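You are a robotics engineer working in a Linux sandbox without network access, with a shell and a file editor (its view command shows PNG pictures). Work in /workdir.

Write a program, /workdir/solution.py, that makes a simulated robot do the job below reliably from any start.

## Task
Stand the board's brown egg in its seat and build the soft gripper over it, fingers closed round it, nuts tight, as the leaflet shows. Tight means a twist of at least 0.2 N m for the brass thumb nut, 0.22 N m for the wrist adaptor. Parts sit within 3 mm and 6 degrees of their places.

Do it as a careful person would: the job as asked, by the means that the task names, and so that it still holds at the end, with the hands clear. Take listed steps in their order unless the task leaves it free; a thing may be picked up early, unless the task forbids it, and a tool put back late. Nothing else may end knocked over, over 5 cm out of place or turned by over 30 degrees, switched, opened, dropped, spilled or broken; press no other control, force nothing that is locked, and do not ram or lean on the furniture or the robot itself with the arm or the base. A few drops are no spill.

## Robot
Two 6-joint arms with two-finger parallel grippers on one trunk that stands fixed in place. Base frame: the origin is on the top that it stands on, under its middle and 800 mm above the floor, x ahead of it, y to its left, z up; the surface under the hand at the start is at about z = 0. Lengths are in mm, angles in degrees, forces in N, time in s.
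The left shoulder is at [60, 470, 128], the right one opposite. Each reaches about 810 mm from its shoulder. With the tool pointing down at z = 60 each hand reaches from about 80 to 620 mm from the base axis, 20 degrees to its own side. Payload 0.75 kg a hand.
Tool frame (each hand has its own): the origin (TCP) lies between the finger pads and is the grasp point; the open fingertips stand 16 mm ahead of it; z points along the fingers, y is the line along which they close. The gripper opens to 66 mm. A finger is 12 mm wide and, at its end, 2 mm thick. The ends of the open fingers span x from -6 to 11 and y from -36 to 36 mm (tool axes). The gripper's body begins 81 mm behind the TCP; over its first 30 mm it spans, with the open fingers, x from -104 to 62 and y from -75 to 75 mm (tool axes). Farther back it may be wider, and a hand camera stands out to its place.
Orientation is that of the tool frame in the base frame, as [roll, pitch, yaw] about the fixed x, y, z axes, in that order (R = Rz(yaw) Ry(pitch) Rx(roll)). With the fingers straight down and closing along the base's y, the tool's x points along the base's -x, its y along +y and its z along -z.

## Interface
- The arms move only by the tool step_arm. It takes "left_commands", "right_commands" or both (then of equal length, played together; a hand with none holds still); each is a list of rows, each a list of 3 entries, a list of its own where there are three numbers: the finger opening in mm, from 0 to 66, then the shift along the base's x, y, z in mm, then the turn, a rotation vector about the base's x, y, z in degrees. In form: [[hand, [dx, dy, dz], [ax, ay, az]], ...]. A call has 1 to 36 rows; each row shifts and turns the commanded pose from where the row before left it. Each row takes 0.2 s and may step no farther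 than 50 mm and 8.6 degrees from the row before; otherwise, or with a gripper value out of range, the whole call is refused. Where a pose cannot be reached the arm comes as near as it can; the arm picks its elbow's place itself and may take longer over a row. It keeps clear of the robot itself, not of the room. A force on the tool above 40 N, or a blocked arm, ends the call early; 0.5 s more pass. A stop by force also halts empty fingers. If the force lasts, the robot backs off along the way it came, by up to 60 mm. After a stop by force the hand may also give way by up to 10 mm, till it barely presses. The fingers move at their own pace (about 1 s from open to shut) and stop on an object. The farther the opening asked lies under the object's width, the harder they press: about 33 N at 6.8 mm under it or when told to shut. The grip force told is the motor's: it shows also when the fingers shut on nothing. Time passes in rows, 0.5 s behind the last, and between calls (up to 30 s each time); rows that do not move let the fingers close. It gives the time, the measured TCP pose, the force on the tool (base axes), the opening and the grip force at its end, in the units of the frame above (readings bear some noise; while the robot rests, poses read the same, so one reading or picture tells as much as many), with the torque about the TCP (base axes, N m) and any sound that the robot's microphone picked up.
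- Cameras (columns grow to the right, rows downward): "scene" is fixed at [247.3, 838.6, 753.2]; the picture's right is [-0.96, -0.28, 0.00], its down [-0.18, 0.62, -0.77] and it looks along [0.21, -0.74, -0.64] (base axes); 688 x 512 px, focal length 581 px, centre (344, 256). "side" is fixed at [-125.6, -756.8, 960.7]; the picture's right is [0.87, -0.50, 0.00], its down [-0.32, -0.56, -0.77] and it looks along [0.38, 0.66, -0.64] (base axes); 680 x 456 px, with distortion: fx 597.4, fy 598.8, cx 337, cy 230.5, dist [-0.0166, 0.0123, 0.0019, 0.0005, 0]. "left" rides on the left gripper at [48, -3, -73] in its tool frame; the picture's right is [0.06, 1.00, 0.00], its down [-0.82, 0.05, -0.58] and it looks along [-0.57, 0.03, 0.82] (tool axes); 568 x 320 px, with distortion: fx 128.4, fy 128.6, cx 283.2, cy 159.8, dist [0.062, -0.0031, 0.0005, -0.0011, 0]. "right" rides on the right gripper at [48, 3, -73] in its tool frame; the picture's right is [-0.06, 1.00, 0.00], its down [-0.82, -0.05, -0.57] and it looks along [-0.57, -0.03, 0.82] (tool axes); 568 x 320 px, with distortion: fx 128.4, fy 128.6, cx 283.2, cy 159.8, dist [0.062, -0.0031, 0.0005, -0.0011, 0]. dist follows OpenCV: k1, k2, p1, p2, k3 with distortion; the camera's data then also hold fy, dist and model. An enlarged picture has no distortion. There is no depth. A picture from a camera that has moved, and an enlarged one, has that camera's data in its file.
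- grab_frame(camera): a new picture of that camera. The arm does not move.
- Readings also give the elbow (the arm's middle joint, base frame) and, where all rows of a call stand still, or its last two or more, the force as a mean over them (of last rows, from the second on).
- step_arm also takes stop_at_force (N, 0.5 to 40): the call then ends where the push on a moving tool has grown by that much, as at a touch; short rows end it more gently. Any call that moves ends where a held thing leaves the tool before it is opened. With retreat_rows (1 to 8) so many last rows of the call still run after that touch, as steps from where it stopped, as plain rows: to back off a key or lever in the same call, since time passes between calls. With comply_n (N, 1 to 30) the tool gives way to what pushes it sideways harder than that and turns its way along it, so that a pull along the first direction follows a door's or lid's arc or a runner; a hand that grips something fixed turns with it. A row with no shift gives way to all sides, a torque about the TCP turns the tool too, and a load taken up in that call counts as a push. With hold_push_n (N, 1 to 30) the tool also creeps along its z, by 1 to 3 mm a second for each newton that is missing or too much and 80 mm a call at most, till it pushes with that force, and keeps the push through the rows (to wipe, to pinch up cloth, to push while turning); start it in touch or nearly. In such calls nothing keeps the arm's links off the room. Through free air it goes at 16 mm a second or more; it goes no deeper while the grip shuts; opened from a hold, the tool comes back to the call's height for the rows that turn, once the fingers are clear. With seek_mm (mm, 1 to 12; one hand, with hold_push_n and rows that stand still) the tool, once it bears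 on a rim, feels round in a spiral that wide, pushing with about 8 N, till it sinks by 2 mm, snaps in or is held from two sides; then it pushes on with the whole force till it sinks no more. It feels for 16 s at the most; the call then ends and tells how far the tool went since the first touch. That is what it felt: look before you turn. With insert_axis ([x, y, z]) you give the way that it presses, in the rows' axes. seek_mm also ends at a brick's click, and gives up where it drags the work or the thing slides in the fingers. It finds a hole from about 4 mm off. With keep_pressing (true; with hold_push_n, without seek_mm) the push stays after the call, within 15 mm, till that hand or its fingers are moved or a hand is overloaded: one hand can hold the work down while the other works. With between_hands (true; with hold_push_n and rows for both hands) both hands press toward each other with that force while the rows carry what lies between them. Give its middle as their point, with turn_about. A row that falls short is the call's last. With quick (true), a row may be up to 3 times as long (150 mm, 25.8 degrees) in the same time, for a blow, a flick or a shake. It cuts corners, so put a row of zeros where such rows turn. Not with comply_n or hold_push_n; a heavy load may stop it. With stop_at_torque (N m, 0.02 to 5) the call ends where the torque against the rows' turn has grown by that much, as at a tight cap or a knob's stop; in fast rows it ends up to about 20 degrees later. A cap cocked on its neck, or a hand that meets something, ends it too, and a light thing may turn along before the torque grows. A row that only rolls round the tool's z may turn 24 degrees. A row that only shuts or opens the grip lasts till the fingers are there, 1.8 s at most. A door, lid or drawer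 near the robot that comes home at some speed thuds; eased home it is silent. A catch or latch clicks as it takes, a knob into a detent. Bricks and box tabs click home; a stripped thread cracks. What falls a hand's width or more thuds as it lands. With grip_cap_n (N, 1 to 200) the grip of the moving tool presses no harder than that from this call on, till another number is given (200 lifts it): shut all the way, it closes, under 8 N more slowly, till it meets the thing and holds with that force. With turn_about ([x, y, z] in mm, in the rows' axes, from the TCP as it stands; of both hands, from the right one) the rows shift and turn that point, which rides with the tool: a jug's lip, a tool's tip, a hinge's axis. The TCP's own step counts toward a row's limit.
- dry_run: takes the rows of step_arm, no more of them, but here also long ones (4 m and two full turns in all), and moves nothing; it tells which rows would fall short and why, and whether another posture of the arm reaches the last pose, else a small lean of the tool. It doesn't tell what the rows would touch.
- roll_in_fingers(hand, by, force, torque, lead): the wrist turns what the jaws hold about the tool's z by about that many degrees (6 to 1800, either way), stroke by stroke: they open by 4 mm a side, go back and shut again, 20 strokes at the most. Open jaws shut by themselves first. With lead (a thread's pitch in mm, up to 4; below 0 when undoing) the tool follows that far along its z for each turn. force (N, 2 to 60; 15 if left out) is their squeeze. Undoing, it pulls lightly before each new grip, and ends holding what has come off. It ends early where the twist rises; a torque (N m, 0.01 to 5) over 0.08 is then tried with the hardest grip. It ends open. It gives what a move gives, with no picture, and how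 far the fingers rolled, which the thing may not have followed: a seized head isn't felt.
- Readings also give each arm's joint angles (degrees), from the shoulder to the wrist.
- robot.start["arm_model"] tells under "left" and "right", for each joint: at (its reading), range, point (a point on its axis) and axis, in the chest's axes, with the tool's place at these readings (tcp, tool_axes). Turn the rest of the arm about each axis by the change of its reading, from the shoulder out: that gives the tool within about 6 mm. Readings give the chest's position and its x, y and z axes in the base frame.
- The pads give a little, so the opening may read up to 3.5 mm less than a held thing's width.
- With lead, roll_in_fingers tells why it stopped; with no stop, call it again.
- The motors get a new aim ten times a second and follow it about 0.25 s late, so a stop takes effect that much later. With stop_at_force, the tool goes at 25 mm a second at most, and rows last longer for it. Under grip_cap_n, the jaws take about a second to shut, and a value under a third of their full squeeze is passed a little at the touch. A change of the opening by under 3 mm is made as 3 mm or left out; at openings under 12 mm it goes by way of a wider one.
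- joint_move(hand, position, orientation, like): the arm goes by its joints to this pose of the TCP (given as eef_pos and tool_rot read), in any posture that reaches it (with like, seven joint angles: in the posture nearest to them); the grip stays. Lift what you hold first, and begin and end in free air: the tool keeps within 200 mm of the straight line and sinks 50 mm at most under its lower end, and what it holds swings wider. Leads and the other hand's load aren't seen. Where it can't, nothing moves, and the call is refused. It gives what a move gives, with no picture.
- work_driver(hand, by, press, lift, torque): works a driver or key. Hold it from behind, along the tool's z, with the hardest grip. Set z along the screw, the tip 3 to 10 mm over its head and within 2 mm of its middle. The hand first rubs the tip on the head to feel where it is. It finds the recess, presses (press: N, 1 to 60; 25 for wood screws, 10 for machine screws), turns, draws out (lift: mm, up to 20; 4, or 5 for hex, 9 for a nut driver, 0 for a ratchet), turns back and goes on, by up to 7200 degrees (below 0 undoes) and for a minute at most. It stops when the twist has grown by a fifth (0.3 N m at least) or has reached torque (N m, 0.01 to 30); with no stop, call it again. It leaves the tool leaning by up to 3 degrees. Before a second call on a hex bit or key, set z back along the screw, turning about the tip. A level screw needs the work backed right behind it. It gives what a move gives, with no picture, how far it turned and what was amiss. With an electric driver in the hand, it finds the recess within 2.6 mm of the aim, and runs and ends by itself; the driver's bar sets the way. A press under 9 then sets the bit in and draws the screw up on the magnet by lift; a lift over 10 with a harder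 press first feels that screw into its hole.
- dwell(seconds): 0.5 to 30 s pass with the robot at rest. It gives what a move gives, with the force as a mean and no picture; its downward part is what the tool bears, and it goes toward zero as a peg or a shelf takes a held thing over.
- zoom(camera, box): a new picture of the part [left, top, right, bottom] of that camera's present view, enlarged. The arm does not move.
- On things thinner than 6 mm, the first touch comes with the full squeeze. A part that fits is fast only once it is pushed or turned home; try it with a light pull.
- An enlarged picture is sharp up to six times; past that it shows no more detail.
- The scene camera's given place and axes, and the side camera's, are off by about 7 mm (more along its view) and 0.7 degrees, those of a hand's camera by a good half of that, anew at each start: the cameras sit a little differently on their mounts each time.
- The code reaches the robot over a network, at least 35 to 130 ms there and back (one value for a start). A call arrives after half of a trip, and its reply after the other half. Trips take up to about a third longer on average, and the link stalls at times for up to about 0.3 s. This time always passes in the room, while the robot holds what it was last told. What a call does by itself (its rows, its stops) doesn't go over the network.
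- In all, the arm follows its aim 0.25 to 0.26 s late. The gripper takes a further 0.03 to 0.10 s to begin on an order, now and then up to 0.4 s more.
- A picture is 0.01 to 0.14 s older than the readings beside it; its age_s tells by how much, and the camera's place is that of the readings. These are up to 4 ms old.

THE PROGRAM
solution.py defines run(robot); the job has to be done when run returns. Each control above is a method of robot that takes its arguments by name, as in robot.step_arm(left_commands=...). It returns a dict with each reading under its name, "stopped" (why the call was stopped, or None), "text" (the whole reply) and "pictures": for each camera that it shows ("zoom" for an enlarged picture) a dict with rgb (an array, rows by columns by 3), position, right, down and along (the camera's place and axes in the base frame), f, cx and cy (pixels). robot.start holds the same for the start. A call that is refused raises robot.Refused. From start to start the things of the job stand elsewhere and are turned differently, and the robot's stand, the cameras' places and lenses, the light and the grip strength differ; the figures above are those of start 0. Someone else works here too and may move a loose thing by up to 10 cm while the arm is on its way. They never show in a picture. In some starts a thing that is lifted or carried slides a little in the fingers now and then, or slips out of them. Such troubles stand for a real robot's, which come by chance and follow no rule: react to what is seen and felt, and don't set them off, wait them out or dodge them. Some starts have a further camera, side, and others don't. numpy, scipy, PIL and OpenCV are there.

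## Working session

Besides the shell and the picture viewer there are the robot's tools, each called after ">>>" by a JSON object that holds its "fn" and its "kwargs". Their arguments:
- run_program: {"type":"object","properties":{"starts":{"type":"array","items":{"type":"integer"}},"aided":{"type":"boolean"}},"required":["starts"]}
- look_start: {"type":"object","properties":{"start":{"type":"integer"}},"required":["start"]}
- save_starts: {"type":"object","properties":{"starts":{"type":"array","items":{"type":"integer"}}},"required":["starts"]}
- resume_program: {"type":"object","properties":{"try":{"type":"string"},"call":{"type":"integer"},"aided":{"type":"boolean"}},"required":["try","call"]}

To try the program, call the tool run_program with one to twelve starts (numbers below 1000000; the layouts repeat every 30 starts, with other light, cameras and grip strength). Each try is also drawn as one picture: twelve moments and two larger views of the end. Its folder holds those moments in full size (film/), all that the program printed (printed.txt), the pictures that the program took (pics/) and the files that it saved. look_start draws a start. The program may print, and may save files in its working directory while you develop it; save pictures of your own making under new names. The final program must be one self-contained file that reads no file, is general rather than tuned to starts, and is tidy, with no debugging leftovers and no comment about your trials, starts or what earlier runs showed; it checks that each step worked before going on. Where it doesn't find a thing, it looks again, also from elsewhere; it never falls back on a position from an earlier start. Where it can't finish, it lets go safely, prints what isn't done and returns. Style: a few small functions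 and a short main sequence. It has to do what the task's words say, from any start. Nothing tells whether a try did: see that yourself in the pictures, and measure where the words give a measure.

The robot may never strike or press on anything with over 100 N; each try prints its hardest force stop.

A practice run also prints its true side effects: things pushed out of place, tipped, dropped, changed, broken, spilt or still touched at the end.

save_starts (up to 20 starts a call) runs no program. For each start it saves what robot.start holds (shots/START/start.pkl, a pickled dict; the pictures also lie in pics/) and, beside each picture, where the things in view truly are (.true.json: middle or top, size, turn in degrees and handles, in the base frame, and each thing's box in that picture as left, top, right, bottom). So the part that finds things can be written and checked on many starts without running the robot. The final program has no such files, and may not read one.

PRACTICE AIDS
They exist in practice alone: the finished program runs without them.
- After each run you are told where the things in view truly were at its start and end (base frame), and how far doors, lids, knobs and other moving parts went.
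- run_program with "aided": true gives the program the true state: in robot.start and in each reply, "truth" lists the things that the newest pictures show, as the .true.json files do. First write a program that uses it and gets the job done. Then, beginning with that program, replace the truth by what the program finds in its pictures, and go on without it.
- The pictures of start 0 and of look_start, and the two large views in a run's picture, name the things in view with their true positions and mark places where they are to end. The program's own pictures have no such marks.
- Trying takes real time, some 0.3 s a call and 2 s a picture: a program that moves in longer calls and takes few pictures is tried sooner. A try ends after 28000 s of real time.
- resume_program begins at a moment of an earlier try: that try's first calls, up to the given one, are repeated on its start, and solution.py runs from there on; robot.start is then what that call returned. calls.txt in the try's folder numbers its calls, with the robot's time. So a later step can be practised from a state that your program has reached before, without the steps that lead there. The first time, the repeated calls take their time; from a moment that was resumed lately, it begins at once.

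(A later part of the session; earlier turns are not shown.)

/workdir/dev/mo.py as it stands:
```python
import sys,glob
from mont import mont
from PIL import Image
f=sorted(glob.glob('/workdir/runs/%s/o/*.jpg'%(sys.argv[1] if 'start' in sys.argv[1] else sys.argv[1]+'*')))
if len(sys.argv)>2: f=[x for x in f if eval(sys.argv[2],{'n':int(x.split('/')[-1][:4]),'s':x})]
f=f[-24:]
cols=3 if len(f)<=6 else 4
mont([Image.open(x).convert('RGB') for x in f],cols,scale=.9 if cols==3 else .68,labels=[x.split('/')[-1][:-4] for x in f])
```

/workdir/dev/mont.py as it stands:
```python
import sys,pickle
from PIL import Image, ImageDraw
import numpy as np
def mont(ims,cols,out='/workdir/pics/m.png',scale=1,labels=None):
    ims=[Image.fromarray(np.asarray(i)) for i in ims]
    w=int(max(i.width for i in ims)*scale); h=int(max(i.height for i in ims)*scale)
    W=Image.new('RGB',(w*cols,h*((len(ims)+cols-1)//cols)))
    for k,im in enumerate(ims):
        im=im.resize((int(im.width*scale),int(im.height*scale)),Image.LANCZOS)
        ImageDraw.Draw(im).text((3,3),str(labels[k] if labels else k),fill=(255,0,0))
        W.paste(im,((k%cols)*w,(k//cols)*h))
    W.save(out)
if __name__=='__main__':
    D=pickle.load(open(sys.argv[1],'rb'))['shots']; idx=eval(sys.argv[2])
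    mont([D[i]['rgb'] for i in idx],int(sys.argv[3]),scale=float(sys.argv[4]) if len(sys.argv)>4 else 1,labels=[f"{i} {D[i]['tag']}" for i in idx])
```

```bash
cd /workdir/runs; for s in 115 119 99 103 97; do echo == $s; awk '/^FIT manifold/{p=1} /^FIT adaptor/{p=0} p' 047_start$s/log.txt | grep -E "misfit|press|TRUTH|SOUND|PRINT" | cut -c1-330 | head -14; done
```

```text
== 115
    press 1491 4 {} went [  0.1  -0.3 -11.3] err [ 0.6 -0.6  9.8  0.1  0.6  0.8] F [3.4 8.6 6.2] mean [4.49, 9.21, 3.24] w 21.1 t 1.8 
    press 1492 4 {} went [-0.   0.  -1.6] err [ 0.5 -0.6  8.3  0.2  0.6  0.8] F [4.1 8.2 5.8] mean [4.09, 8.74, 6.09] w 21.1 t 1.9 
    press 1493 4 {} went [-0.  -0.1 -1.3] err [ 0.6 -0.6  7.   0.3  0.6  0.8] F [2.9 7.6 5.8] mean [3.71, 8.07, 5.76] w 21.1 t 1.8 
    press 1494 4 {} went [ 0.2 -0.1 -1.2] err [ 0.8 -0.4  5.9  0.4  0.6  0.8] F [3.4 7.9 6.9] mean [3.54, 7.71, 6.62] w 21.1 t 1.9 
    press 1495 4 {} went [-0.  -0.2 -0.8] err [ 0.9 -0.5  5.1  0.5  0.7  0.8] F [3.2 7.9 6. ] mean [3.37, 7.67, 6.53] w 21.1 t 1.9 
    press 1496 4 {} went [ 0.1  0.3 -0.7] err [ 0.7 -0.3  4.4  0.5  0.7  0.8] F [2.9 7.3 6.2] mean [3.46, 7.56, 6.89] w 21.1 t 1.8 
    press 1497 12 {} went [ 0.  -0.3 -3.4] err [ 0.8 -0.1  1.5  1.7  1.4  0.8] F [ 1.9  5.4 13. ] mean [2.25, 6.81, 9.95] w 21.1 t 1.9 
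    press 1498 12 {} went [ 0.1  0.  -1.1] err [0.7 0.1 0.6 2.  1.6 0.9] F [ 1.4  4.2 12.9] mean [1.15, 4.69, 12.84] w 21.1 t 1.8 
    press 1499 12 {} went [-0.  -0.1 -0.8] err [0.7 0.1 0.  2.3 1.6 0.8] F [ 1.3  4.8 15. ] mean [1.56, 4.97, 14.09] w 21.1 t 1.9 
    press 1500 12 {} went [ 0.1 -0.1  0. ] err [0.8 0.2 0.1 2.5 1.7 0.9] F [ 2.1  4.2 13.6] mean [1.49, 4.6, 14.76] w 21.1 t 1.8 
    press 1501 1 {} went [-0.4 -0.2  2.4] err [ 1.  -0.4  2.4  2.   1.4  0.7] F [-0.6  0.6  5.5] mean [-0.94, -1.52, 5.47] w 21.1 t 3.1 
    holds 1502 True short 4.0 misfit 4.0 mm 4.8 deg
    misfit 4.3 mm 7.6 deg [ 0.9 -0.4  4.4  0.  -7.5  1. ] doubt [0.1 0.1 0.3 0.2 0.2 0.1] stand [ 2.4 -1.4 -0.3] board [372.4 -51.6   0.6]
    TRUTH inspect seat [-16, -16, 49] y-112 t0; egg [-16, -16, 83] y126 t4; palm [-4, -17, 203] y-90 t0; finger [2, -48, 146] y-60 t0; ring [-56, -17, 203] y91 t0; finger [3, 17, 146] y60 t0; ring [4, 21, 203] y136 t0; finger [-53, -17, 146] y179 t0; ring [4, -51, 203] y-82 t0; manifold [-12, -8, 219] y151 t7; nut [-51, 44, 190]
== 119
    press 1492 4 {} went [  0.2   0.1 -13.8] err [-0.2 -0.1  9.4 -0.8  0.3  0.6] F [ 6.7 -7.6  6.1] mean [7.4, -7.84, 4.09] w 20.5 t 1.9 
    press 1493 4 {} went [-0.5 -0.1 -2. ] err [-0.6  0.1  7.6 -1.2  0.5  0.7] F [ 4.4 -4.2  4.6] mean [5.9, -5.97, 5.43] w 20.5 t 1.8 
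    press 1494 4 {} went [ 0.  -0.3 -2.6] err [-0.8 -0.   5.  -1.3  0.5  0.6] F [ 5.7 -4.6  6.8] mean [4.9, -5.3, 6.55] w 20.5 t 1.9 
    press 1495 4 {} went [-0.2  0.3 -1.5] err [-0.7  0.2  3.6 -1.5  0.6  0.6] F [ 4.6 -5.5  6.4] mean [5.57, -5.54, 6.89] w 20.5 t 1.8 
    press 1496 4 {} went [ 0.  -0.  -0.3] err [-0.7  0.3  3.3 -1.5  0.6  0.5] F [ 4.6 -3.8  7.6] mean [5.01, -5.03, 6.51] w 20.5 t 1.9 
    press 1497 12 {} went [-0.4 -0.1 -1.8] err [-1.1  0.2  1.9 -2.6  1.3  0.5] F [ 3.1 -2.6 13.2] mean [4.62, -3.61, 11.51] w 20.5 t 1.8 
    press 1498 12 {} went [-0.1  0.2 -1. ] err [-1.   0.3  1.  -2.9  1.4  0.5] F [ 3.8 -2.5 14.6] mean [3.77, -2.26, 14.04] w 20.5 t 1.8 
    press 1499 12 {} went [ 0.  -0.1 -0.5] err [-1.1  0.2  0.6 -2.9  1.5  0.6] F [ 3.  -1.8 14.4] mean [3.57, -2.1, 14.58] w 20.5 t 1.9 
    press 1500 12 {} went [-0.1  0.1 -0.3] err [-1.1  0.3  0.4 -3.2  1.6  0.6] F [ 4.1 -3.3 14.6] mean [3.89, -2.46, 15.35] w 20.5 t 1.9 
    press 1501 1 {} went [-0.3  0.5  1. ] err [-0.7  1.1  1.3 -2.5  1.3  0.5] F [-1.2  1.   4. ] mean [-1.62, 1.89, 5.47] w 20.5 t 3.0 
    holds 1502 True short 2.1 misfit 2.2 mm 4.6 deg
    misfit 4.4 mm 7.2 deg [-0.6 -0.5  4.4 -6.2  3.7  0.9] doubt [0.1 0.1 0.2 0.2 0.2 0.1] stand [ 1.6 -0.   0.2] board [311.7  39.7   0.2]
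    TRUTH inspect seat [-16, -16, 49] y-67 t0; egg [-17, -16, 83] y-97 t6; palm [-23, -28, 203] y151 t0; finger [3, -50, 146] y-56 t0; ring [-56, -17, 203] y22 t0; finger [1, 16, 146] y61 t0; ring [5, -53, 203] y116 t0; finger [-53, -17, 146] y-179 t0; ring [3, 18, 203] y50 t0; manifold [-27, -17, 217] y-89 t7; nut [-51, -77, 19
PRINT 1519 Once more: the manifold does not sit right.
== 99
    press 1537 4 {} went [  0.4   0.9 -13.1] err [-0.1 -0.7  7.6 -0.9  0.1 -0.4] F [5.5 9.3 7.1] mean [5.63, 9.76, 5.13] w 20.8 t 1.8 
    press 1538 4 {} went [-0.3 -0.8 -6.4] err [ 0.1 -0.1  1.1 -1.2  0.3 -0.4] F [5.9 9.4 7.6] mean [5.45, 9.14, 6.24] w 20.8 t 1.9 
    press 1539 4 {} went [ 0.   0.1 -0.3] err [ 0.  -0.2  0.7 -1.3  0.4 -0.4] F [6.  9.2 7.3] mean [5.73, 9.45, 7.38] w 20.8 t 1.8 
    press 1540 12 {} went [ 0.4 -0.3 -0.5] err [-0.6 -0.5 -0.5 -2.6  1.2 -0.5] F [ 2.8  4.4 12.6] mean [4.02, 6.93, 10.45] w 20.8 t 1.8 
    press 1541 12 {} went [ 0.1  0.1 -0.1] err [-0.9 -0.7 -0.9 -3.1  1.6 -0.5] F [ 1.7  3.5 13.5] mean [2.44, 4.29, 13.41] w 20.8 t 1.9 
    press 1542 1 {} went [-0.3 -0.5  0.4] err [-0.4 -0.1 -0.2 -2.6  1.2 -0.5] F [-3.1 -4.6  1.6] mean [-1.43, -1.87, 5.24] w 20.8 t 3.0 
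    holds 1543 True short 2.1 misfit 2.2 mm 0.7 deg
    misfit 1.2 mm 0.7 deg [-0.2 -0.2  1.2  0.   0.6 -0.3] doubt [0.4 0.2 0.5 0.5 0.4 0.3] stand [ 3.3  1.5 -0.6] board [363.3   0.1  -0.1]
    TRUTH inspect seat [-16, -16, 49] y-58 t0; egg [-17, -18, 83] y-111 t12; palm [-22, -6, 203] y29 t0; finger [2, -49, 146] y-62 t0; ring [-55, -16, 203] y52 t180; finger [4, 15, 146] y61 t0; ring [4, -51, 203] y-164 t180; finger [-52, -16, 146] y179 t0; ring [5, 18, 203] y-8 t0; manifold [-10, -26, 214] y29 t0; nut [-50, 45, 
== 103
    press 1363 4 {} went [ -1.    0.3 -13.9] err [ 0.1 -0.7  6.4  0.8 -1.6 -0.3] F [ 2.7 -2.3  3.1] mean [3.5, -1.78, 2.9] w 21.0 t 1.8 
    press 1364 4 {} went [ 0.1 -0.3 -5.8] err [ 0.5 -0.5  0.5  1.  -1.9 -0.5] F [2.  0.3 7.7] mean [1.78, -0.23, 6.28] w 21.0 t 1.7 
    press 1365 4 {} went [ 0.1 -0.1 -0. ] err [ 0.7 -0.5  0.4  1.  -2.  -0.5] F [ 2.1 -0.7  8.6] mean [2.01, -0.13, 7.26] w 21.0 t 1.8 
    press 1366 12 {} went [ 0.2 -0.3 -0.2] err [ 1.5 -0.3 -0.3  1.4 -3.1 -0.5] F [-0.2  1.9 14.3] mean [0.52, 1.12, 12.34] w 21.0 t 1.8 
    press 1367 1 {} went [-0.2  0.1  0.2] err [ 1.1 -0.7  0.1  1.1 -2.8 -0.3] F [-1.1  1.   3.5] mean [-0.43, 0.47, 4.89] w 21.0 t 3.0 
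    holds 1368 True short 1.5 misfit 1.9 mm 0.5 deg
    misfit 1.1 mm 0.8 deg [-1.   0.1  0.4 -0.3 -0.5  0.5] doubt [0.2 0.3 0.5 0.5 0.5 0.4] stand [-1.  -0.6 -1.6] board [361.8 251.5   0.4]
    TRUTH inspect seat [-16, -16, 49] y-35 t0; egg [-16, -17, 83] y70 t7; palm [-3, -16, 203] y-92 t0; finger [-54, -15, 146] y179 t0; ring [-57, -15, 203] y-99 t0; finger [3, 15, 146] y58 t0; ring [5, 18, 203] y73 t0; finger [1, -49, 146] y-61 t0; ring [2, -52, 203] y-111 t0; manifold [-12, -25, 214] y28 t0; nut [-52, -76, 190]
== 97
    press 2002 4 {} went [ -0.5   0.2 -10.8] err [ 0.5 -0.9  9.3 -0.7 -1.3 -0.4] F [ 6.  -6.8  6.7] mean [5.85, -6.97, 4.25] w 20.8 t 1.8 
    press 2003 4 {} went [-0.   0.2 -0.8] err [ 0.4 -0.8  8.4 -0.7 -1.4 -0.4] F [ 4.4 -5.1  5. ] mean [4.75, -5.63, 6.14] w 20.8 t 1.8 
    press 2004 4 {} went [-0.   0.2 -0.7] err [ 0.3 -0.7  7.6 -0.7 -1.6 -0.4] F [ 5.2 -6.   4.8] mean [5.03, -6.28, 6.48] w 20.8 t 1.8 
    press 2005 4 {} went [ 0.1 -0.2 -2.4] err [ 0.5 -0.8  5.2 -0.7 -1.7 -0.4] F [ 4.8 -4.7  6.4] mean [4.52, -5.19, 6.14] w 20.8 t 1.8 
    press 2006 4 {} went [ 0.2  0.2 -2. ] err [ 0.4 -0.5  3.2 -0.8 -1.6 -0.4] F [ 5.2 -4.5  6.1] mean [4.81, -5.32, 6.37] w 20.8 t 1.8 
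    press 2007 4 {} went [-0.2 -0.2 -1.4] err [ 0.5 -0.8  1.8 -0.8 -1.6 -0.5] F [ 4.5 -4.8  5.6] mean [4.81, -5.56, 6.41] w 20.8 t 1.8 
    press 2008 12 {} went [-0.   0.  -1.5] err [ 1.  -0.6 -0.5 -0.6 -3.  -0.7] F [ 3.7 -3.  11.2] mean [3.72, -4.21, 10.31] w 20.8 t 1.8 
    press 2009 12 {} went [ 0.2 -0.  -1.2] err [ 1.4 -0.5 -1.9 -0.6 -3.5 -0.6] F [ 3.3 -3.2 13.9] mean [3.18, -3.12, 12.9] w 20.8 t 1.8 
    press 2010 12 {} went [-0.3 -0.1 -0.7] err [ 1.5 -0.7 -2.8 -0.6 -3.8 -0.7] F [ 3.2 -3.  13.3] mean [3.01, -3.03, 13.34] w 20.8 t 1.8 
    press 2011 12 {} went [-0.1 -0.  -0.1] err [ 1.5 -0.8 -3.  -0.6 -4.  -0.7] F [ 2.1 -1.7 15.4] mean [2.38, -1.93, 13.81] w 20.8 t 1.7 
    press 2012 1 {} went [-0.1  0.7  0.7] err [ 0.5 -0.6 -1.8 -0.6 -3.1 -0.8] F [-1.   2.2  2.9] mean [-0.48, 1.0, 4.95] w 20.8 t 3.0 
    holds 2013 True short 3.1 misfit 3.2 mm 5.2 deg
    misfit 2.3 mm 10.2 deg [-1.1  0.5  2.4  4.3  9.3  0.1] doubt [0.1 0.1 0.2 0.2 0.2 0.1] stand [-29.7  -3.7   0.5] board [367.7  93.2   0.5]
    TRUTH inspect seat [-4, -3, 49] y59 t0; egg [-4, -1, 83] y-65 t12; palm [-10, -14, 203] y150 t0; finger [14, 29, 146] y60 t0; finger [14, -35, 146] y-60 t0; ring [15, -38, 203] y84 t179; finger [-45, -2, 145] y179 t1; ring [-49, -2, 203] y111 t180; manifold [-14, -3, 217] y-90 t10; nut [-39, -63, 190] y90 t0; nut [66, -2, 19
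```

```bash
cd /workdir/runs; for s in 115 119; do echo == $s; awk '/^FIT manifold/{p=1} /^FIT coupling/{p=0} p' 047_start$s/log.txt | grep -E "misfit|TRUTH|SOUND|PRINT|easiest|^FIT|tighten" | sed -E 's/TRUTH.*(manifold \[[^]]*\] y[-0-9]* t[0-9]*).*/TRUTH \1/' | cut -c1-250 ; done; grep -h "manifold" 047_start115/printed.txt | head
```

```text
== 115
FIT manifold 1
easiest calls 1442-1442 t 1888 cpu 0.1 manifold [ -68.7 -165.3    5.9] tilt 0 right theta 20 tilt 20 rest None
    holds 1502 True short 4.0 misfit 4.0 mm 4.8 deg
    misfit 4.3 mm 7.6 deg [ 0.9 -0.4  4.4  0.  -7.5  1. ] doubt [0.1 0.1 0.3 0.2 0.2 0.1] stand [ 2.4 -1.4 -0.3] board [372.4 -51.6   0.6]
    TRUTH manifold [-12, -8, 219] y151 t7
PRINT 1519 Once more: the manifold does not sit right.
    TRUTH manifold [-12, -8, 219] y151 t7
    holds 1528 True short 4.2 misfit 4.3 mm 7.5 deg
easiest calls 1528-1528 t 1982 cpu 0.1 manifold [  1.9  -1.4 194.5] tilt 7 right theta 20 tilt 25 rest None
    holds 1542 True short 4.7 misfit 4.7 mm 7.3 deg
    holds 1549 True short 2.1 misfit 2.2 mm 8.6 deg
    misfit 4.0 mm 7.2 deg [ 1.  -0.1  4.  -0.  -7.1  1. ] doubt [0.1 0.1 0.3 0.2 0.2 0.1] stand [ 4.5 -1.8 -0.1] board [372.4 -50.    0.6]
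    TRUTH manifold [-12, -8, 219] y151 t7
PRINT 1565 Once more: the manifold does not sit right.
    TRUTH manifold [-12, -8, 219] y151 t7
    holds 1575 True short 4.2 misfit 4.5 mm 7.1 deg
easiest calls 1575-1575 t 2028 cpu 0.1 manifold [  2.3  -0.7 194.1] tilt 7 right theta 30 tilt 34 rest None
    holds 1592 True short 4.5 misfit 4.5 mm 6.8 deg
    holds 1600 True short 1.8 misfit 1.8 mm 7.3 deg
    misfit 4.0 mm 6.4 deg [ 1.   0.1  4.  -0.1 -6.4  0.9] doubt [0.1 0.1 0.3 0.2 0.2 0.1] stand [ 3.5 -0.7 -0.1] board [372.2 -50.6   0.5]
    TRUTH manifold [-12, -8, 218] y151 t6
PRINT 1617 Once more: the manifold does not sit right.
    TRUTH manifold [-12, -8, 218] y151 t6
FIT adaptor 1
PRINT 1627 Once more: the adaptor is not where it was seen.
    TRUTH manifold [0, 6, 218] y151 t6
easiest calls 1648-1648 t 2104 cpu 0.2 adaptor [ -78.8 -336.3    2.7] tilt 90 right theta 70 tilt 24 rest None
    holds 1672 False short 17.5 misfit 17.6 mm 0.9 deg
    holds 1688 True short 4.6 misfit 4.6 mm 0.2 deg
    tighten 1778 True [1.7,1.7,14.0 F-2,-3,-1 T0.36/0.40 w40.8] [1.3,1.3,14.1 F-3,-6,-1 T0.40/0.43 w41.0] [0.9,1.1,14.0 F-4,-8,0 T0.51/0.50 w41.0]
    misfit 1.4 mm 0.1 deg [-0.1  0.   1.4  0.1 -0.1  0. ] doubt [0.1 0.2 0.2 0.2 0.2 0. ] stand [ 5.1 -0.4 -0.4] board [373.2 -49.6   0.5]
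    TRUTH manifold [-11, -8, 214] y150 t0
== 119
FIT manifold 1
easiest calls 1452-1452 t 1834 cpu 0.1 manifold [-143.4 -164.    -3.3] tilt 17 left theta 20 tilt 19 rest None
    holds 1502 True short 2.1 misfit 2.2 mm 4.6 deg
    misfit 4.4 mm 7.2 deg [-0.6 -0.5  4.4 -6.2  3.7  0.9] doubt [0.1 0.1 0.2 0.2 0.2 0.1] stand [ 1.6 -0.   0.2] board [311.7  39.7   0.2]
    TRUTH manifold [-27, -17, 217] y-89 t7
PRINT 1519 Once more: the manifold does not sit right.
    TRUTH manifold [-27, -17, 217] y-89 t7
    holds 1528 True short 4.5 misfit 4.6 mm 7.1 deg
easiest calls 1528-1528 t 1915 cpu 0.1 manifold [  0.9  -0.  195. ] tilt 7 left theta 20 tilt 24 rest None
    holds 1544 True short 4.7 misfit 4.8 mm 7.0 deg
    holds 1551 True short 4.4 misfit 4.4 mm 9.4 deg
    misfit 4.7 mm 7.1 deg [-0.5 -0.4  4.7 -6.5  2.5  1.2] doubt [0.1 0.1 0.3 0.2 0.3 0.1] stand [ 1.8 -0.7  0.2] board [311.3  40.    0.2]
    TRUTH manifold [-27, -16, 217] y-88 t7
PRINT 1568 Once more: the manifold does not sit right.
    TRUTH manifold [-27, -16, 217] y-88 t7
    holds 1577 True short 4.5 misfit 4.5 mm 7.0 deg
easiest calls 1577-1577 t 1961 cpu 0.1 manifold [  1.4  -0.4 195.1] tilt 7 left theta 10 tilt 14 rest None
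    holds 1594 True short 4.3 misfit 4.3 mm 7.0 deg
    holds 1601 True short 2.3 misfit 2.3 mm 9.0 deg
    misfit 4.6 mm 6.6 deg [-0.9 -0.6  4.6 -5.6  3.4  0.6] doubt [0.1 0.1 0.2 0.2 0.2 0.1] stand [ 2.1 -0.9  0.3] board [311.4  38.8   0.3]
    TRUTH manifold [-26, -17, 217] y-89 t7
PRINT 1618 Once more: the manifold does not sit right.
    TRUTH manifold [-26, -17, 217] y-89 t7
FIT adaptor 1
easiest calls 1629-1629 t 2018 cpu 0.2 adaptor [ 160.6 -287.5   12.1] tilt 16 right theta 40 tilt 43 rest None
    holds 1653 False short 18.3 misfit 18.8 mm 0.3 deg
    holds 1675 True short 4.9 misfit 4.9 mm 0.4 deg
    tighten 1753 False [-1.1,-0.1,15.2 F-4,6,-5 T0.23/0.21 w40.6] [-1.1,-0.1,15.2 F-3,7,-5 T0.30/0.27 w40.6] [-1.1,-0.0,15.1 F5,-9,8 T0.24/0.26 w40.6] [-1.0,-0.2,15.2 F4,-8,7 T0.27/0.25 w40.6] [-1.1,-0.2,15.1 F2,-4,4 T0.22/0.19 w40.6] [-1.0,-0.2,15.1
    tighten 1761 True [-0.8,-0.7,13.4 F1,-5,4 T0.48/0.49 w41.2]
    misfit 0.8 mm 0.5 deg [-0.5 -0.5 -0.3 -0.2 -0.5 -0. ] doubt [0.2 0.2 0.3 0.3 0.3 0. ] stand [ 0.9 -1.1  0.2] board [312.   38.3   0.2]
    TRUTH manifold [-26, -17, 214] y-90 t0
```

```bash
cd /workdir/dev; export OMP_NUM_THREADS=1; python3 mo.py 047_start115 '1485<n<1520'; ls /workdir/pics | head -30
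```

```text
leaf.png
m.png
m2.png
m_adaptor.png
m_coupling.png
m_nut.png
m_ring.png
m_seat.png
sheet.png
sheet1.png
```

View /workdir/pics/m.png

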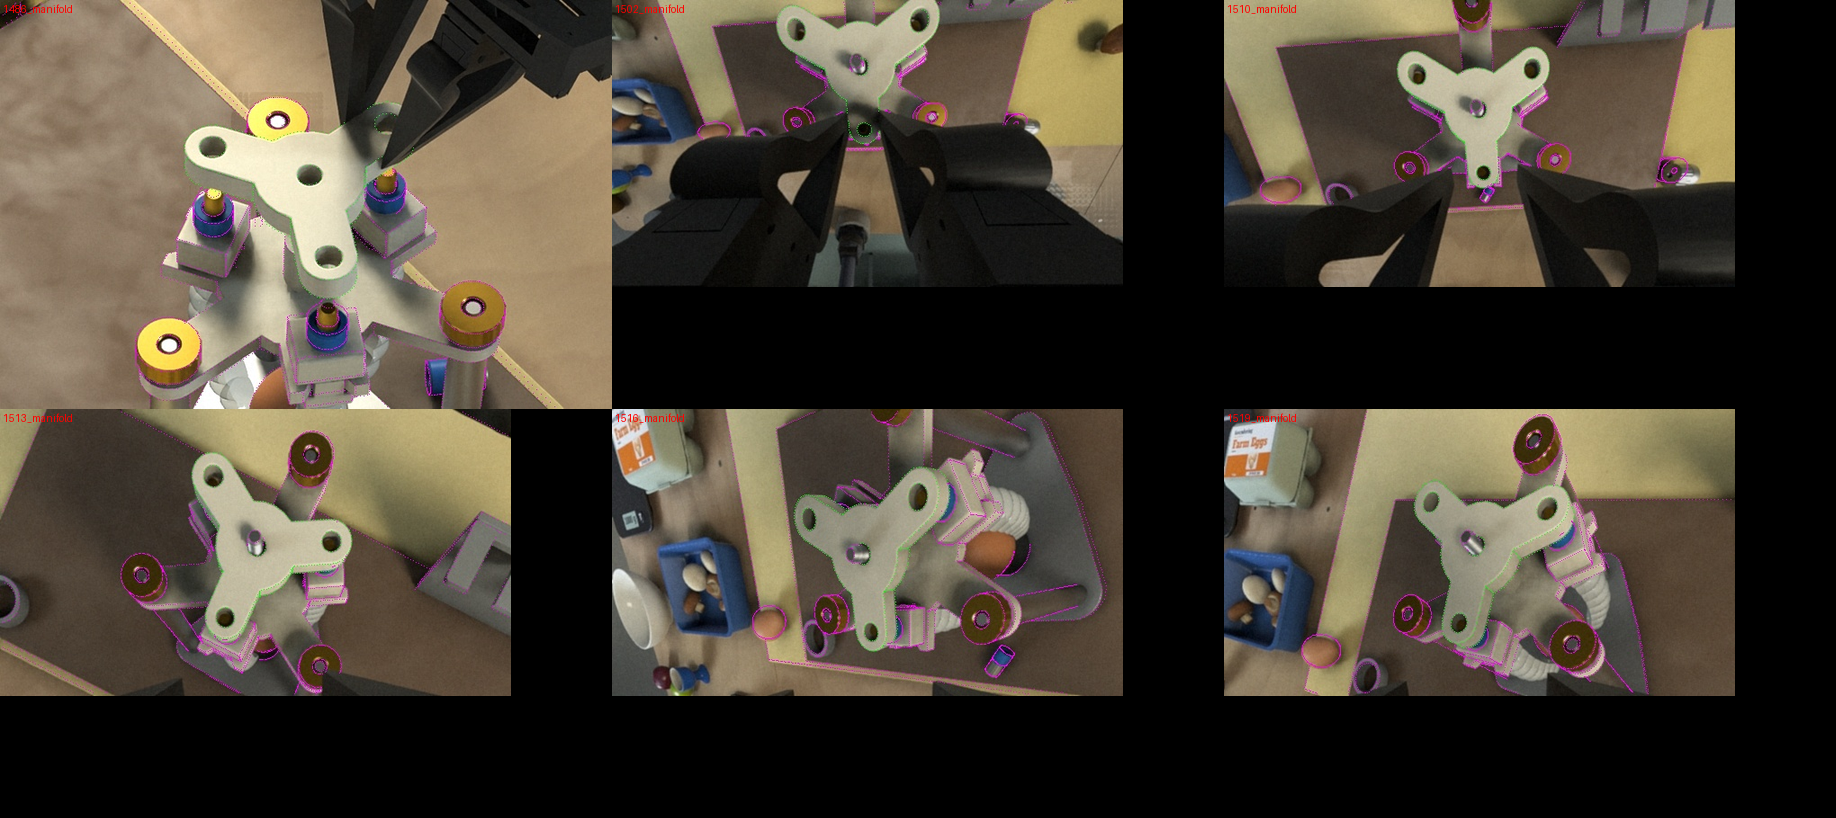

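```bash
cd /workdir/runs; for s in 119 115 99; do echo == $s; awk '/^FIT coupling/{p=1} p' 047_start$s/log.txt | grep -E "misfit|TRUTH|SOUND|PRINT|easiest|^FIT|press|enter|align|pick" | sed -E 's/TRUTH.*(coupling \[[^]]*\] y[-0-9]* t[0-9]*).*/TRUTH \1/' | cut -c1-220 ; done
```

```text
== 119
FIT coupling 1
easiest calls 1775-1775 t 2221 cpu 0.4 coupling [-96.8  56.2   7.5] tilt 86 left theta 50 tilt 36 rest None
pick coupling calls 1775-1790 t 2247 cpu 3.7 back 50 width 13.9 off [ 0.8  0.   0.6  0.2 -0.3  0.5]
    holds 1803 False short 13.2 misfit 13.5 mm 0.2 deg
    align 1803-1813 [-0.2 -0.3 -0.7  0.1  0.5  0.3] doubt [0.2 0.2 0.1 0.4 0.4 0.1]
    enter True -0.5,-0.2,-0.6|-2  -0.2,-0.9,-1.6|-0  -0.5,-0.2,-3.1|-1  -0.5,-0.2,-4.1|-0  0.1,0.4,-4.6|0  0.1,0.4,-5.1|-0  0.0,0.3,-5.6|4
    press 1821 7 {} went [ 0.1  0.1 -1.6] err [-0.2  0.1  8.  -0.8  1.8 -0.1] F [ 1.3 -2.9  8.9] mean [1.01, -3.26, 7.32] w 13.9 t 1.8 
    press 1822 7 {} went [-0.1  0.1 -2.1] err [-0.3  0.2  6.  -0.9  2.2 -0.2] F [ 0.5 -2.5  9.4] mean [0.39, -2.64, 8.29] w 13.9 t 1.9 
    press 1823 7 {} went [-0.  -0.  -0.1] err [-0.3  0.2  5.9 -0.9  2.3 -0.2] F [ 1.2 -2.5  9.8] mean [0.32, -1.7, 9.52] w 13.9 t 1.8 
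    press 1824 16 {} went [ 0.2 -0.1 -1. ] err [-1.1 -0.2  5.4 -1.3  3.9 -0.3] F [-1.8  2.5 16.8] mean [-1.65, 1.43, 13.97] w 13.9 t 1.9 
    press 1825 16 {} went [ 0.  -0.  -0.5] err [-1.4 -0.2  5.  -1.6  4.4 -0.5] F [-0.9  1.7 18.7] mean [-1.65, 1.72, 17.83] w 13.9 t 1.8 
    press 1826 16 {} went [ 0.2 -0.2 -0.1] err [-1.7 -0.4  5.  -1.6  4.6 -0.5] F [-1.1  2.2 18.1] mean [-1.83, 2.21, 19.11] w 13.9 t 1.9 
    press 1827 1 {} went [-0.2 -0.1  0.3] err [-1.   0.1  4.7 -0.9  2.9 -0.4] F [ 2.7 -1.6  4.2] mean [0.88, -0.94, 6.99] w 13.9 t 3.1 
    holds 1828 True short 5.3 misfit 5.3 mm 2.9 deg
    misfit 5.0 mm 0.9 deg [-0.1  0.1  5.   0.7 -0.4 -0. ] doubt [0.2 0.2 0.2 0.4 0.4 0. ] stand [ 2.  -1.5  0.2] board [312.1  37.2   0.2]
    TRUTH coupling [-16, -17, 271] y158 t0
PRINT 1845 Once more: the coupling does not sit right.
    TRUTH coupling [-16, -17, 271] y158 t0
    holds 1855 True short 4.8 misfit 4.8 mm 1.4 deg
easiest calls 1855-1855 t 2315 cpu 0.3 coupling [  2.7  -0.8 253.4] tilt 1 left theta 30 tilt 31 rest None
pick coupling calls 1855-1873 t 2341 cpu 1.2 back 50 width 14.6 off [-1.   0.1 -1.4  0.5  0.1 -0.2]
    holds 1873 True short 5.2 misfit 5.2 mm 1.1 deg
    press 1874 9 {} went [ 0.6 -1.1 -0.6] err [  -3.4   -0.6    4.9   -2.8    0.4 -104.7] F [ 1.   0.9 11.6] mean [0.32, 1.21, 8.52] w 14.6 t 1.9 
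    press 1875 9 {} went [-0.  -0.2 -0.2] err [  -3.8   -0.6    4.9   -3.3    0.5 -104.6] F [ 1.5  0.2 12.6] mean [1.14, 0.12, 11.77] w 14.6 t 2.0 
    press 1876 18 {} went [ 0.1 -0.4 -1.3] err [  -5.2   -0.8    4.    -5.5    1.4 -104.5] F [ 0.   1.9 19.2] mean [0.14, 1.3, 16.46] w 14.3 t 1.9 
    press 1877 18 {} went [ 0.3 -0.5 -0.4] err [  -5.9   -1.1    3.7   -6.1    1.7 -104.5] F [ 0.1  2.7 22.5] mean [-0.13, 2.08, 21.12] w 14.3 t 1.8 
    press 1878 1 {} went [ 0.1 -0.7  0.4] err [  -5.7   -0.7    3.7   -4.1    0.7 -104.9] F [-0.9  2.9  5. ] mean [-1.54, 3.56, 7.96] w 14.3 t 3.1 
    holds 1879 True short 2.9 misfit 4.0 mm 4.3 deg
    misfit 4.5 mm 4.3 deg [-0.2 -1.7  4.5 -4.3  0.4  0. ] doubt [0.2 0.2 0.2 0.4 0.4 0. ] stand [ 2.1 -1.5 -0.1] board [311.7  36.2   0.2]
    TRUTH coupling [-16, -16, 271] y166 t0
PRINT 1896 Once more: the coupling does not sit right.
    TRUTH coupling [-16, -16, 271] y166 t0
    holds 1906 True short 4.9 misfit 5.0 mm 1.1 deg
easiest calls 1906-1906 t 2378 cpu 0.3 coupling [  1.9  -1.1 253.3] tilt 1 left theta 50 tilt 51 rest None
pick coupling calls 1906-1920 t 2401 cpu 1.2 back 50 width 13.9 off [-0.3  0.  -0.   0.2  0.1  0.5]
    holds 1920 True short 4.3 misfit 4.4 mm 1.1 deg
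    press 1921 11 {} went [-0.6  0.6 -0.6] err [  -2.6   -0.7    4.1   -2.2   -1.2 -105.6] F [-1.4 -0.5 10.2] mean [-0.47, -2.26, 7.98] w 13.9 t 2.0 
    press 1922 11 {} went [ 0.1 -0.2 -0.3] err [  -3.1   -0.9    3.9   -3.    -1.  -105.7] F [-2.   0.5 12.9] mean [-1.78, 0.17, 12.18] w 13.9 t 1.9 
   SOUND 1923 heard snap
    press 1923 20 {} went [ 0.9 -0.8 -5.3] err [  -4.8   -1.6   -1.    -4.6   -0.3 -105.9] F [-2.1  1.  20. ] mean [-1.93, 1.31, 17.27] w 13.9 t 1.8 
    press 1924 20 {} went [ 0.6 -0.3 -0.3] err [  -5.6   -2.2   -1.1   -5.5    0.  -105.9] F [-3.   1.3 22.7] mean [-2.69, 1.48, 21.98] w 13.9 t 1.8 
    press 1925 1 {} went [-0.1  0.   0.5] err [  -4.6   -1.8   -1.2   -2.9   -0.7 -105.7] F [ 0.4 -1.7  4.8] mean [-0.2, -1.16, 8.16] w 13.9 t 3.1 
    holds 1926 True short -0.1 misfit 2.2 mm 3.9 deg
    misfit 0.4 mm 2.2 deg [-0.3  0.5 -0.3  2.1  0.6 -0. ] doubt [0.3 0.2 0.4 0.5 0.6 0. ] stand [ 2.8 -2.1 -0. ] board [312.1  36.3   0.3]
    TRUTH coupling [-16, -17, 266] y160 t1
== 115
FIT coupling 1
easiest calls 1795-1795 t 2311 cpu 6.5 coupling [-84.6  -1.2   7.7] tilt 90 right theta 110 tilt 20 rest [ -82.4 -147.8    7.6 -101.    42.3  100.2]
pick coupling calls 1795-1815 t 2349 cpu 2.5 back 75 width 13.8 off [-1.6 -0.2  1.  -0.5  0.   0.5]
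easiest calls 1846-1846 t 2384 cpu 0.3 coupling [ -92.7 -136.9    6.9] tilt 91 right theta 30 tilt 61 rest None
pick coupling calls 1846-1858 t 2400 cpu 2.4 back 50 width 14.0 off [ 1.2 -0.2 -0.3 -1.   0.1 -0.2]
    holds 1870 False short 15.6 misfit 15.7 mm 0.4 deg
    align 1870-1877 [ 0.2 -0.3 -0.3  0.1 -1.   0.1] doubt [0.2 0.2 0.2 0.4 0.4 0.1]
    enter True -0.1,-0.1,-0.0|-4  -0.0,1.3,-3.0|-4  0.3,0.7,-3.1|1  0.4,0.3,-3.2|1  -0.4,-0.4,-4.0|1  -0.9,-0.7,-4.2|0  -0.9,-0.2,-4.3|-1  -0.9,-0.0,-4.7|-3  -0.8,0.1,-5.9|4
    press 1887 7 {} went [-0.6 -0.7 -1.1] err [-0.7 -0.3  8.1  1.3 -0.  -0.3] F [4.6 7.7 9.3] mean [4.88, 7.58, 7.92] w 14.0 t 1.8 
    press 1888 7 {} went [ 0.2 -0.1 -2. ] err [-0.5 -0.1  6.2  1.4  0.  -0.5] F [4.7 8.2 8.1] mean [4.64, 7.49, 8.99] w 14.0 t 1.8 
    press 1889 7 {} went [-0.1 -0.  -0.6] err [-0.6 -0.1  5.6  1.5  0.2 -0.5] F [4.4 6.6 9.5] mean [3.84, 6.15, 10.02] w 14.0 t 1.9 
    press 1890 7 {} went [-0.  -0.1 -0.2] err [-0.5 -0.1  5.5  1.7  0.2 -0.5] F [3.2 5.7 9.9] mean [3.46, 5.65, 10.11] w 14.0 t 1.9 
    press 1891 16 {} went [-0.4 -0.7 -1.5] err [-0.4  0.   4.3  3.2  0.7 -0.5] F [ 2.   3.8 16.5] mean [2.62, 4.36, 13.96] w 14.0 t 1.8 
   SOUND 1892 heard snap
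    press 1892 16 {} went [ 0.1 -0.  -4.4] err [-0.4  0.3  0.   3.6  0.9 -0.6] F [ 1.3  2.1 16.9] mean [1.24, 2.59, 17.61] w 14.0 t 1.9 
    press 1893 16 {} went [-0.  -0.1 -0.2] err [-0.4  0.4 -0.   4.   1.1 -0.7] F [ 1.7  2.4 19.7] mean [1.69, 3.13, 18.63] w 14.0 t 1.9 
    press 1894 1 {} went [0.2 0.2 0.3] err [-0.2  0.  -0.1  2.7  0.5 -0.3] F [-0.4  0.5  5.6] mean [-0.84, 0.13, 7.05] w 14.0 t 3.0 
    holds 1895 True short 0.1 misfit 0.7 mm 2.8 deg
    misfit 0.6 mm 2.0 deg [-0.3  0.4  0.   1.8 -0.8  0. ] doubt [0.3 0.3 1.4 0.7 0.7 0. ] stand [11.1 -0.6  0. ] board [367.9 -50.    0.1]
    TRUTH coupling [-17, -17, 266] y-85 t2
== 99
FIT coupling 1
PRINT 1752 Once more: the coupling is not where it was seen.
    TRUTH setback seat [-16, -16, 49] y-57 t0; egg [-17, -18, 83] y-110 t12; palm [-22, -6, 203] y30 t0; finger [3, -48, 146] y-61 t0; ring [-55, -16, 203] y52 t180; finger [3, 15, 146] y60 t0; ring [4, -51, 203] y-164 t
easiest calls 1773-1773 t 2208 cpu 0.3 coupling [-33.4 134.9   6.1] tilt 87 left theta 80 tilt 7 rest None
pick coupling calls 1773-1788 t 2232 cpu 1.3 back 50 width 13.8 off [-1.1  0.   1.3  0.   0.9 -0.2]
    holds 1800 False short 14.9 misfit 14.9 mm 0.2 deg
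    align 1800-1806 [-0.1 -0.2 -0.1  0.2 -0.7  0.9] doubt [0.4 0.6 0.1 0.6 0.5 0.1]
    enter False 0.2,-0.2,0.0|-4  0.4,0.3,-2.5|-4  -0.0,0.6,-2.5|-3  0.2,0.5,-2.5|1  0.1,0.4,-2.6|1  0.1,0.3,-2.6|2  0.0,0.1,-2.6|-2  0.2,0.1,-2.6|0  0.2,0.3,-2.7|2  0.2,0.2,-2.6|2  0.1,0.3,-2.7|2  0.0,0.1,-2.7|-0
    press 1819 3 {'seek_mm': 3} went [ 1.1 -1.  -5.9] err [ 1.1  1.4  6.5  0.6 -1.1  0.6] F [-1.   1.6 -0.6] mean [1.57, -1.89, 5.33] w 13.8 t 9.1 (left hand): it sank and bears again, or is held from two sides; the comm
    press 1820 9 {} went [-0.5  0.2 -0.6] err [ 1.5  1.4  6.2  1.6 -2.3  0.5] F [-2.2  0.1  8.6] mean [-0.91, -0.44, 5.28] w 13.8 t 1.8 
    press 1821 9 {} went [ 0.1  0.3 -1. ] err [ 1.4  1.7  5.4  2.1 -2.8  0.4] F [ 0.1 -1.1 10.6] mean [-0.74, -1.07, 9.05] w 13.8 t 1.8 
    press 1822 9 {} went [ 0.   0.1 -0.2] err [ 1.4  1.8  5.2  2.2 -3.   0.3] F [-0.2 -1.3 10.9] mean [-0.3, -1.13, 10.31] w 13.8 t 1.8 
    press 1823 18 {} went [-0.5  0.1 -1.3] err [ 1.8  1.7  4.3  3.3 -4.3  0.4] F [-1.5  2.6 16.8] mean [-1.53, 0.64, 14.29] w 13.8 t 1.8 
   SOUND 1824 heard snap
    press 1824 18 {} went [ 0.  -0.  -4.4] err [ 1.9  1.9  0.   3.7 -4.4  0.3] F [-1.4  1.6 16.8] mean [-1.68, 1.76, 17.62] w 13.8 t 1.9 
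    press 1825 18 {} went [-0.1 -0.  -0.2] err [ 2.1  2.  -0.   4.1 -4.9  0.2] F [-0.2  2.1 20. ] mean [-0.78, 0.8, 18.71] w 13.8 t 1.8 
    press 1826 1 {} went [ 0.5 -0.7  0.9] err [ 1.6  1.6  0.2  1.9 -2.   0.4] F [-0.4  0.1  5. ] mean [-0.04, 0.07, 9.24] w 13.8 t 3.0 
    holds 1827 True short 0.3 misfit 2.2 mm 1.5 deg
    misfit 0.7 mm 3.3 deg [-0.5  0.3  0.5  1.7  2.8 -0. ] doubt [0.2 0.2 0.2 0.6 0.5 0. ] stand [5.  2.7 0.1] board [362.4  -2.7   0. ]
    TRUTH coupling [-15, -17, 266] y128 t3
```

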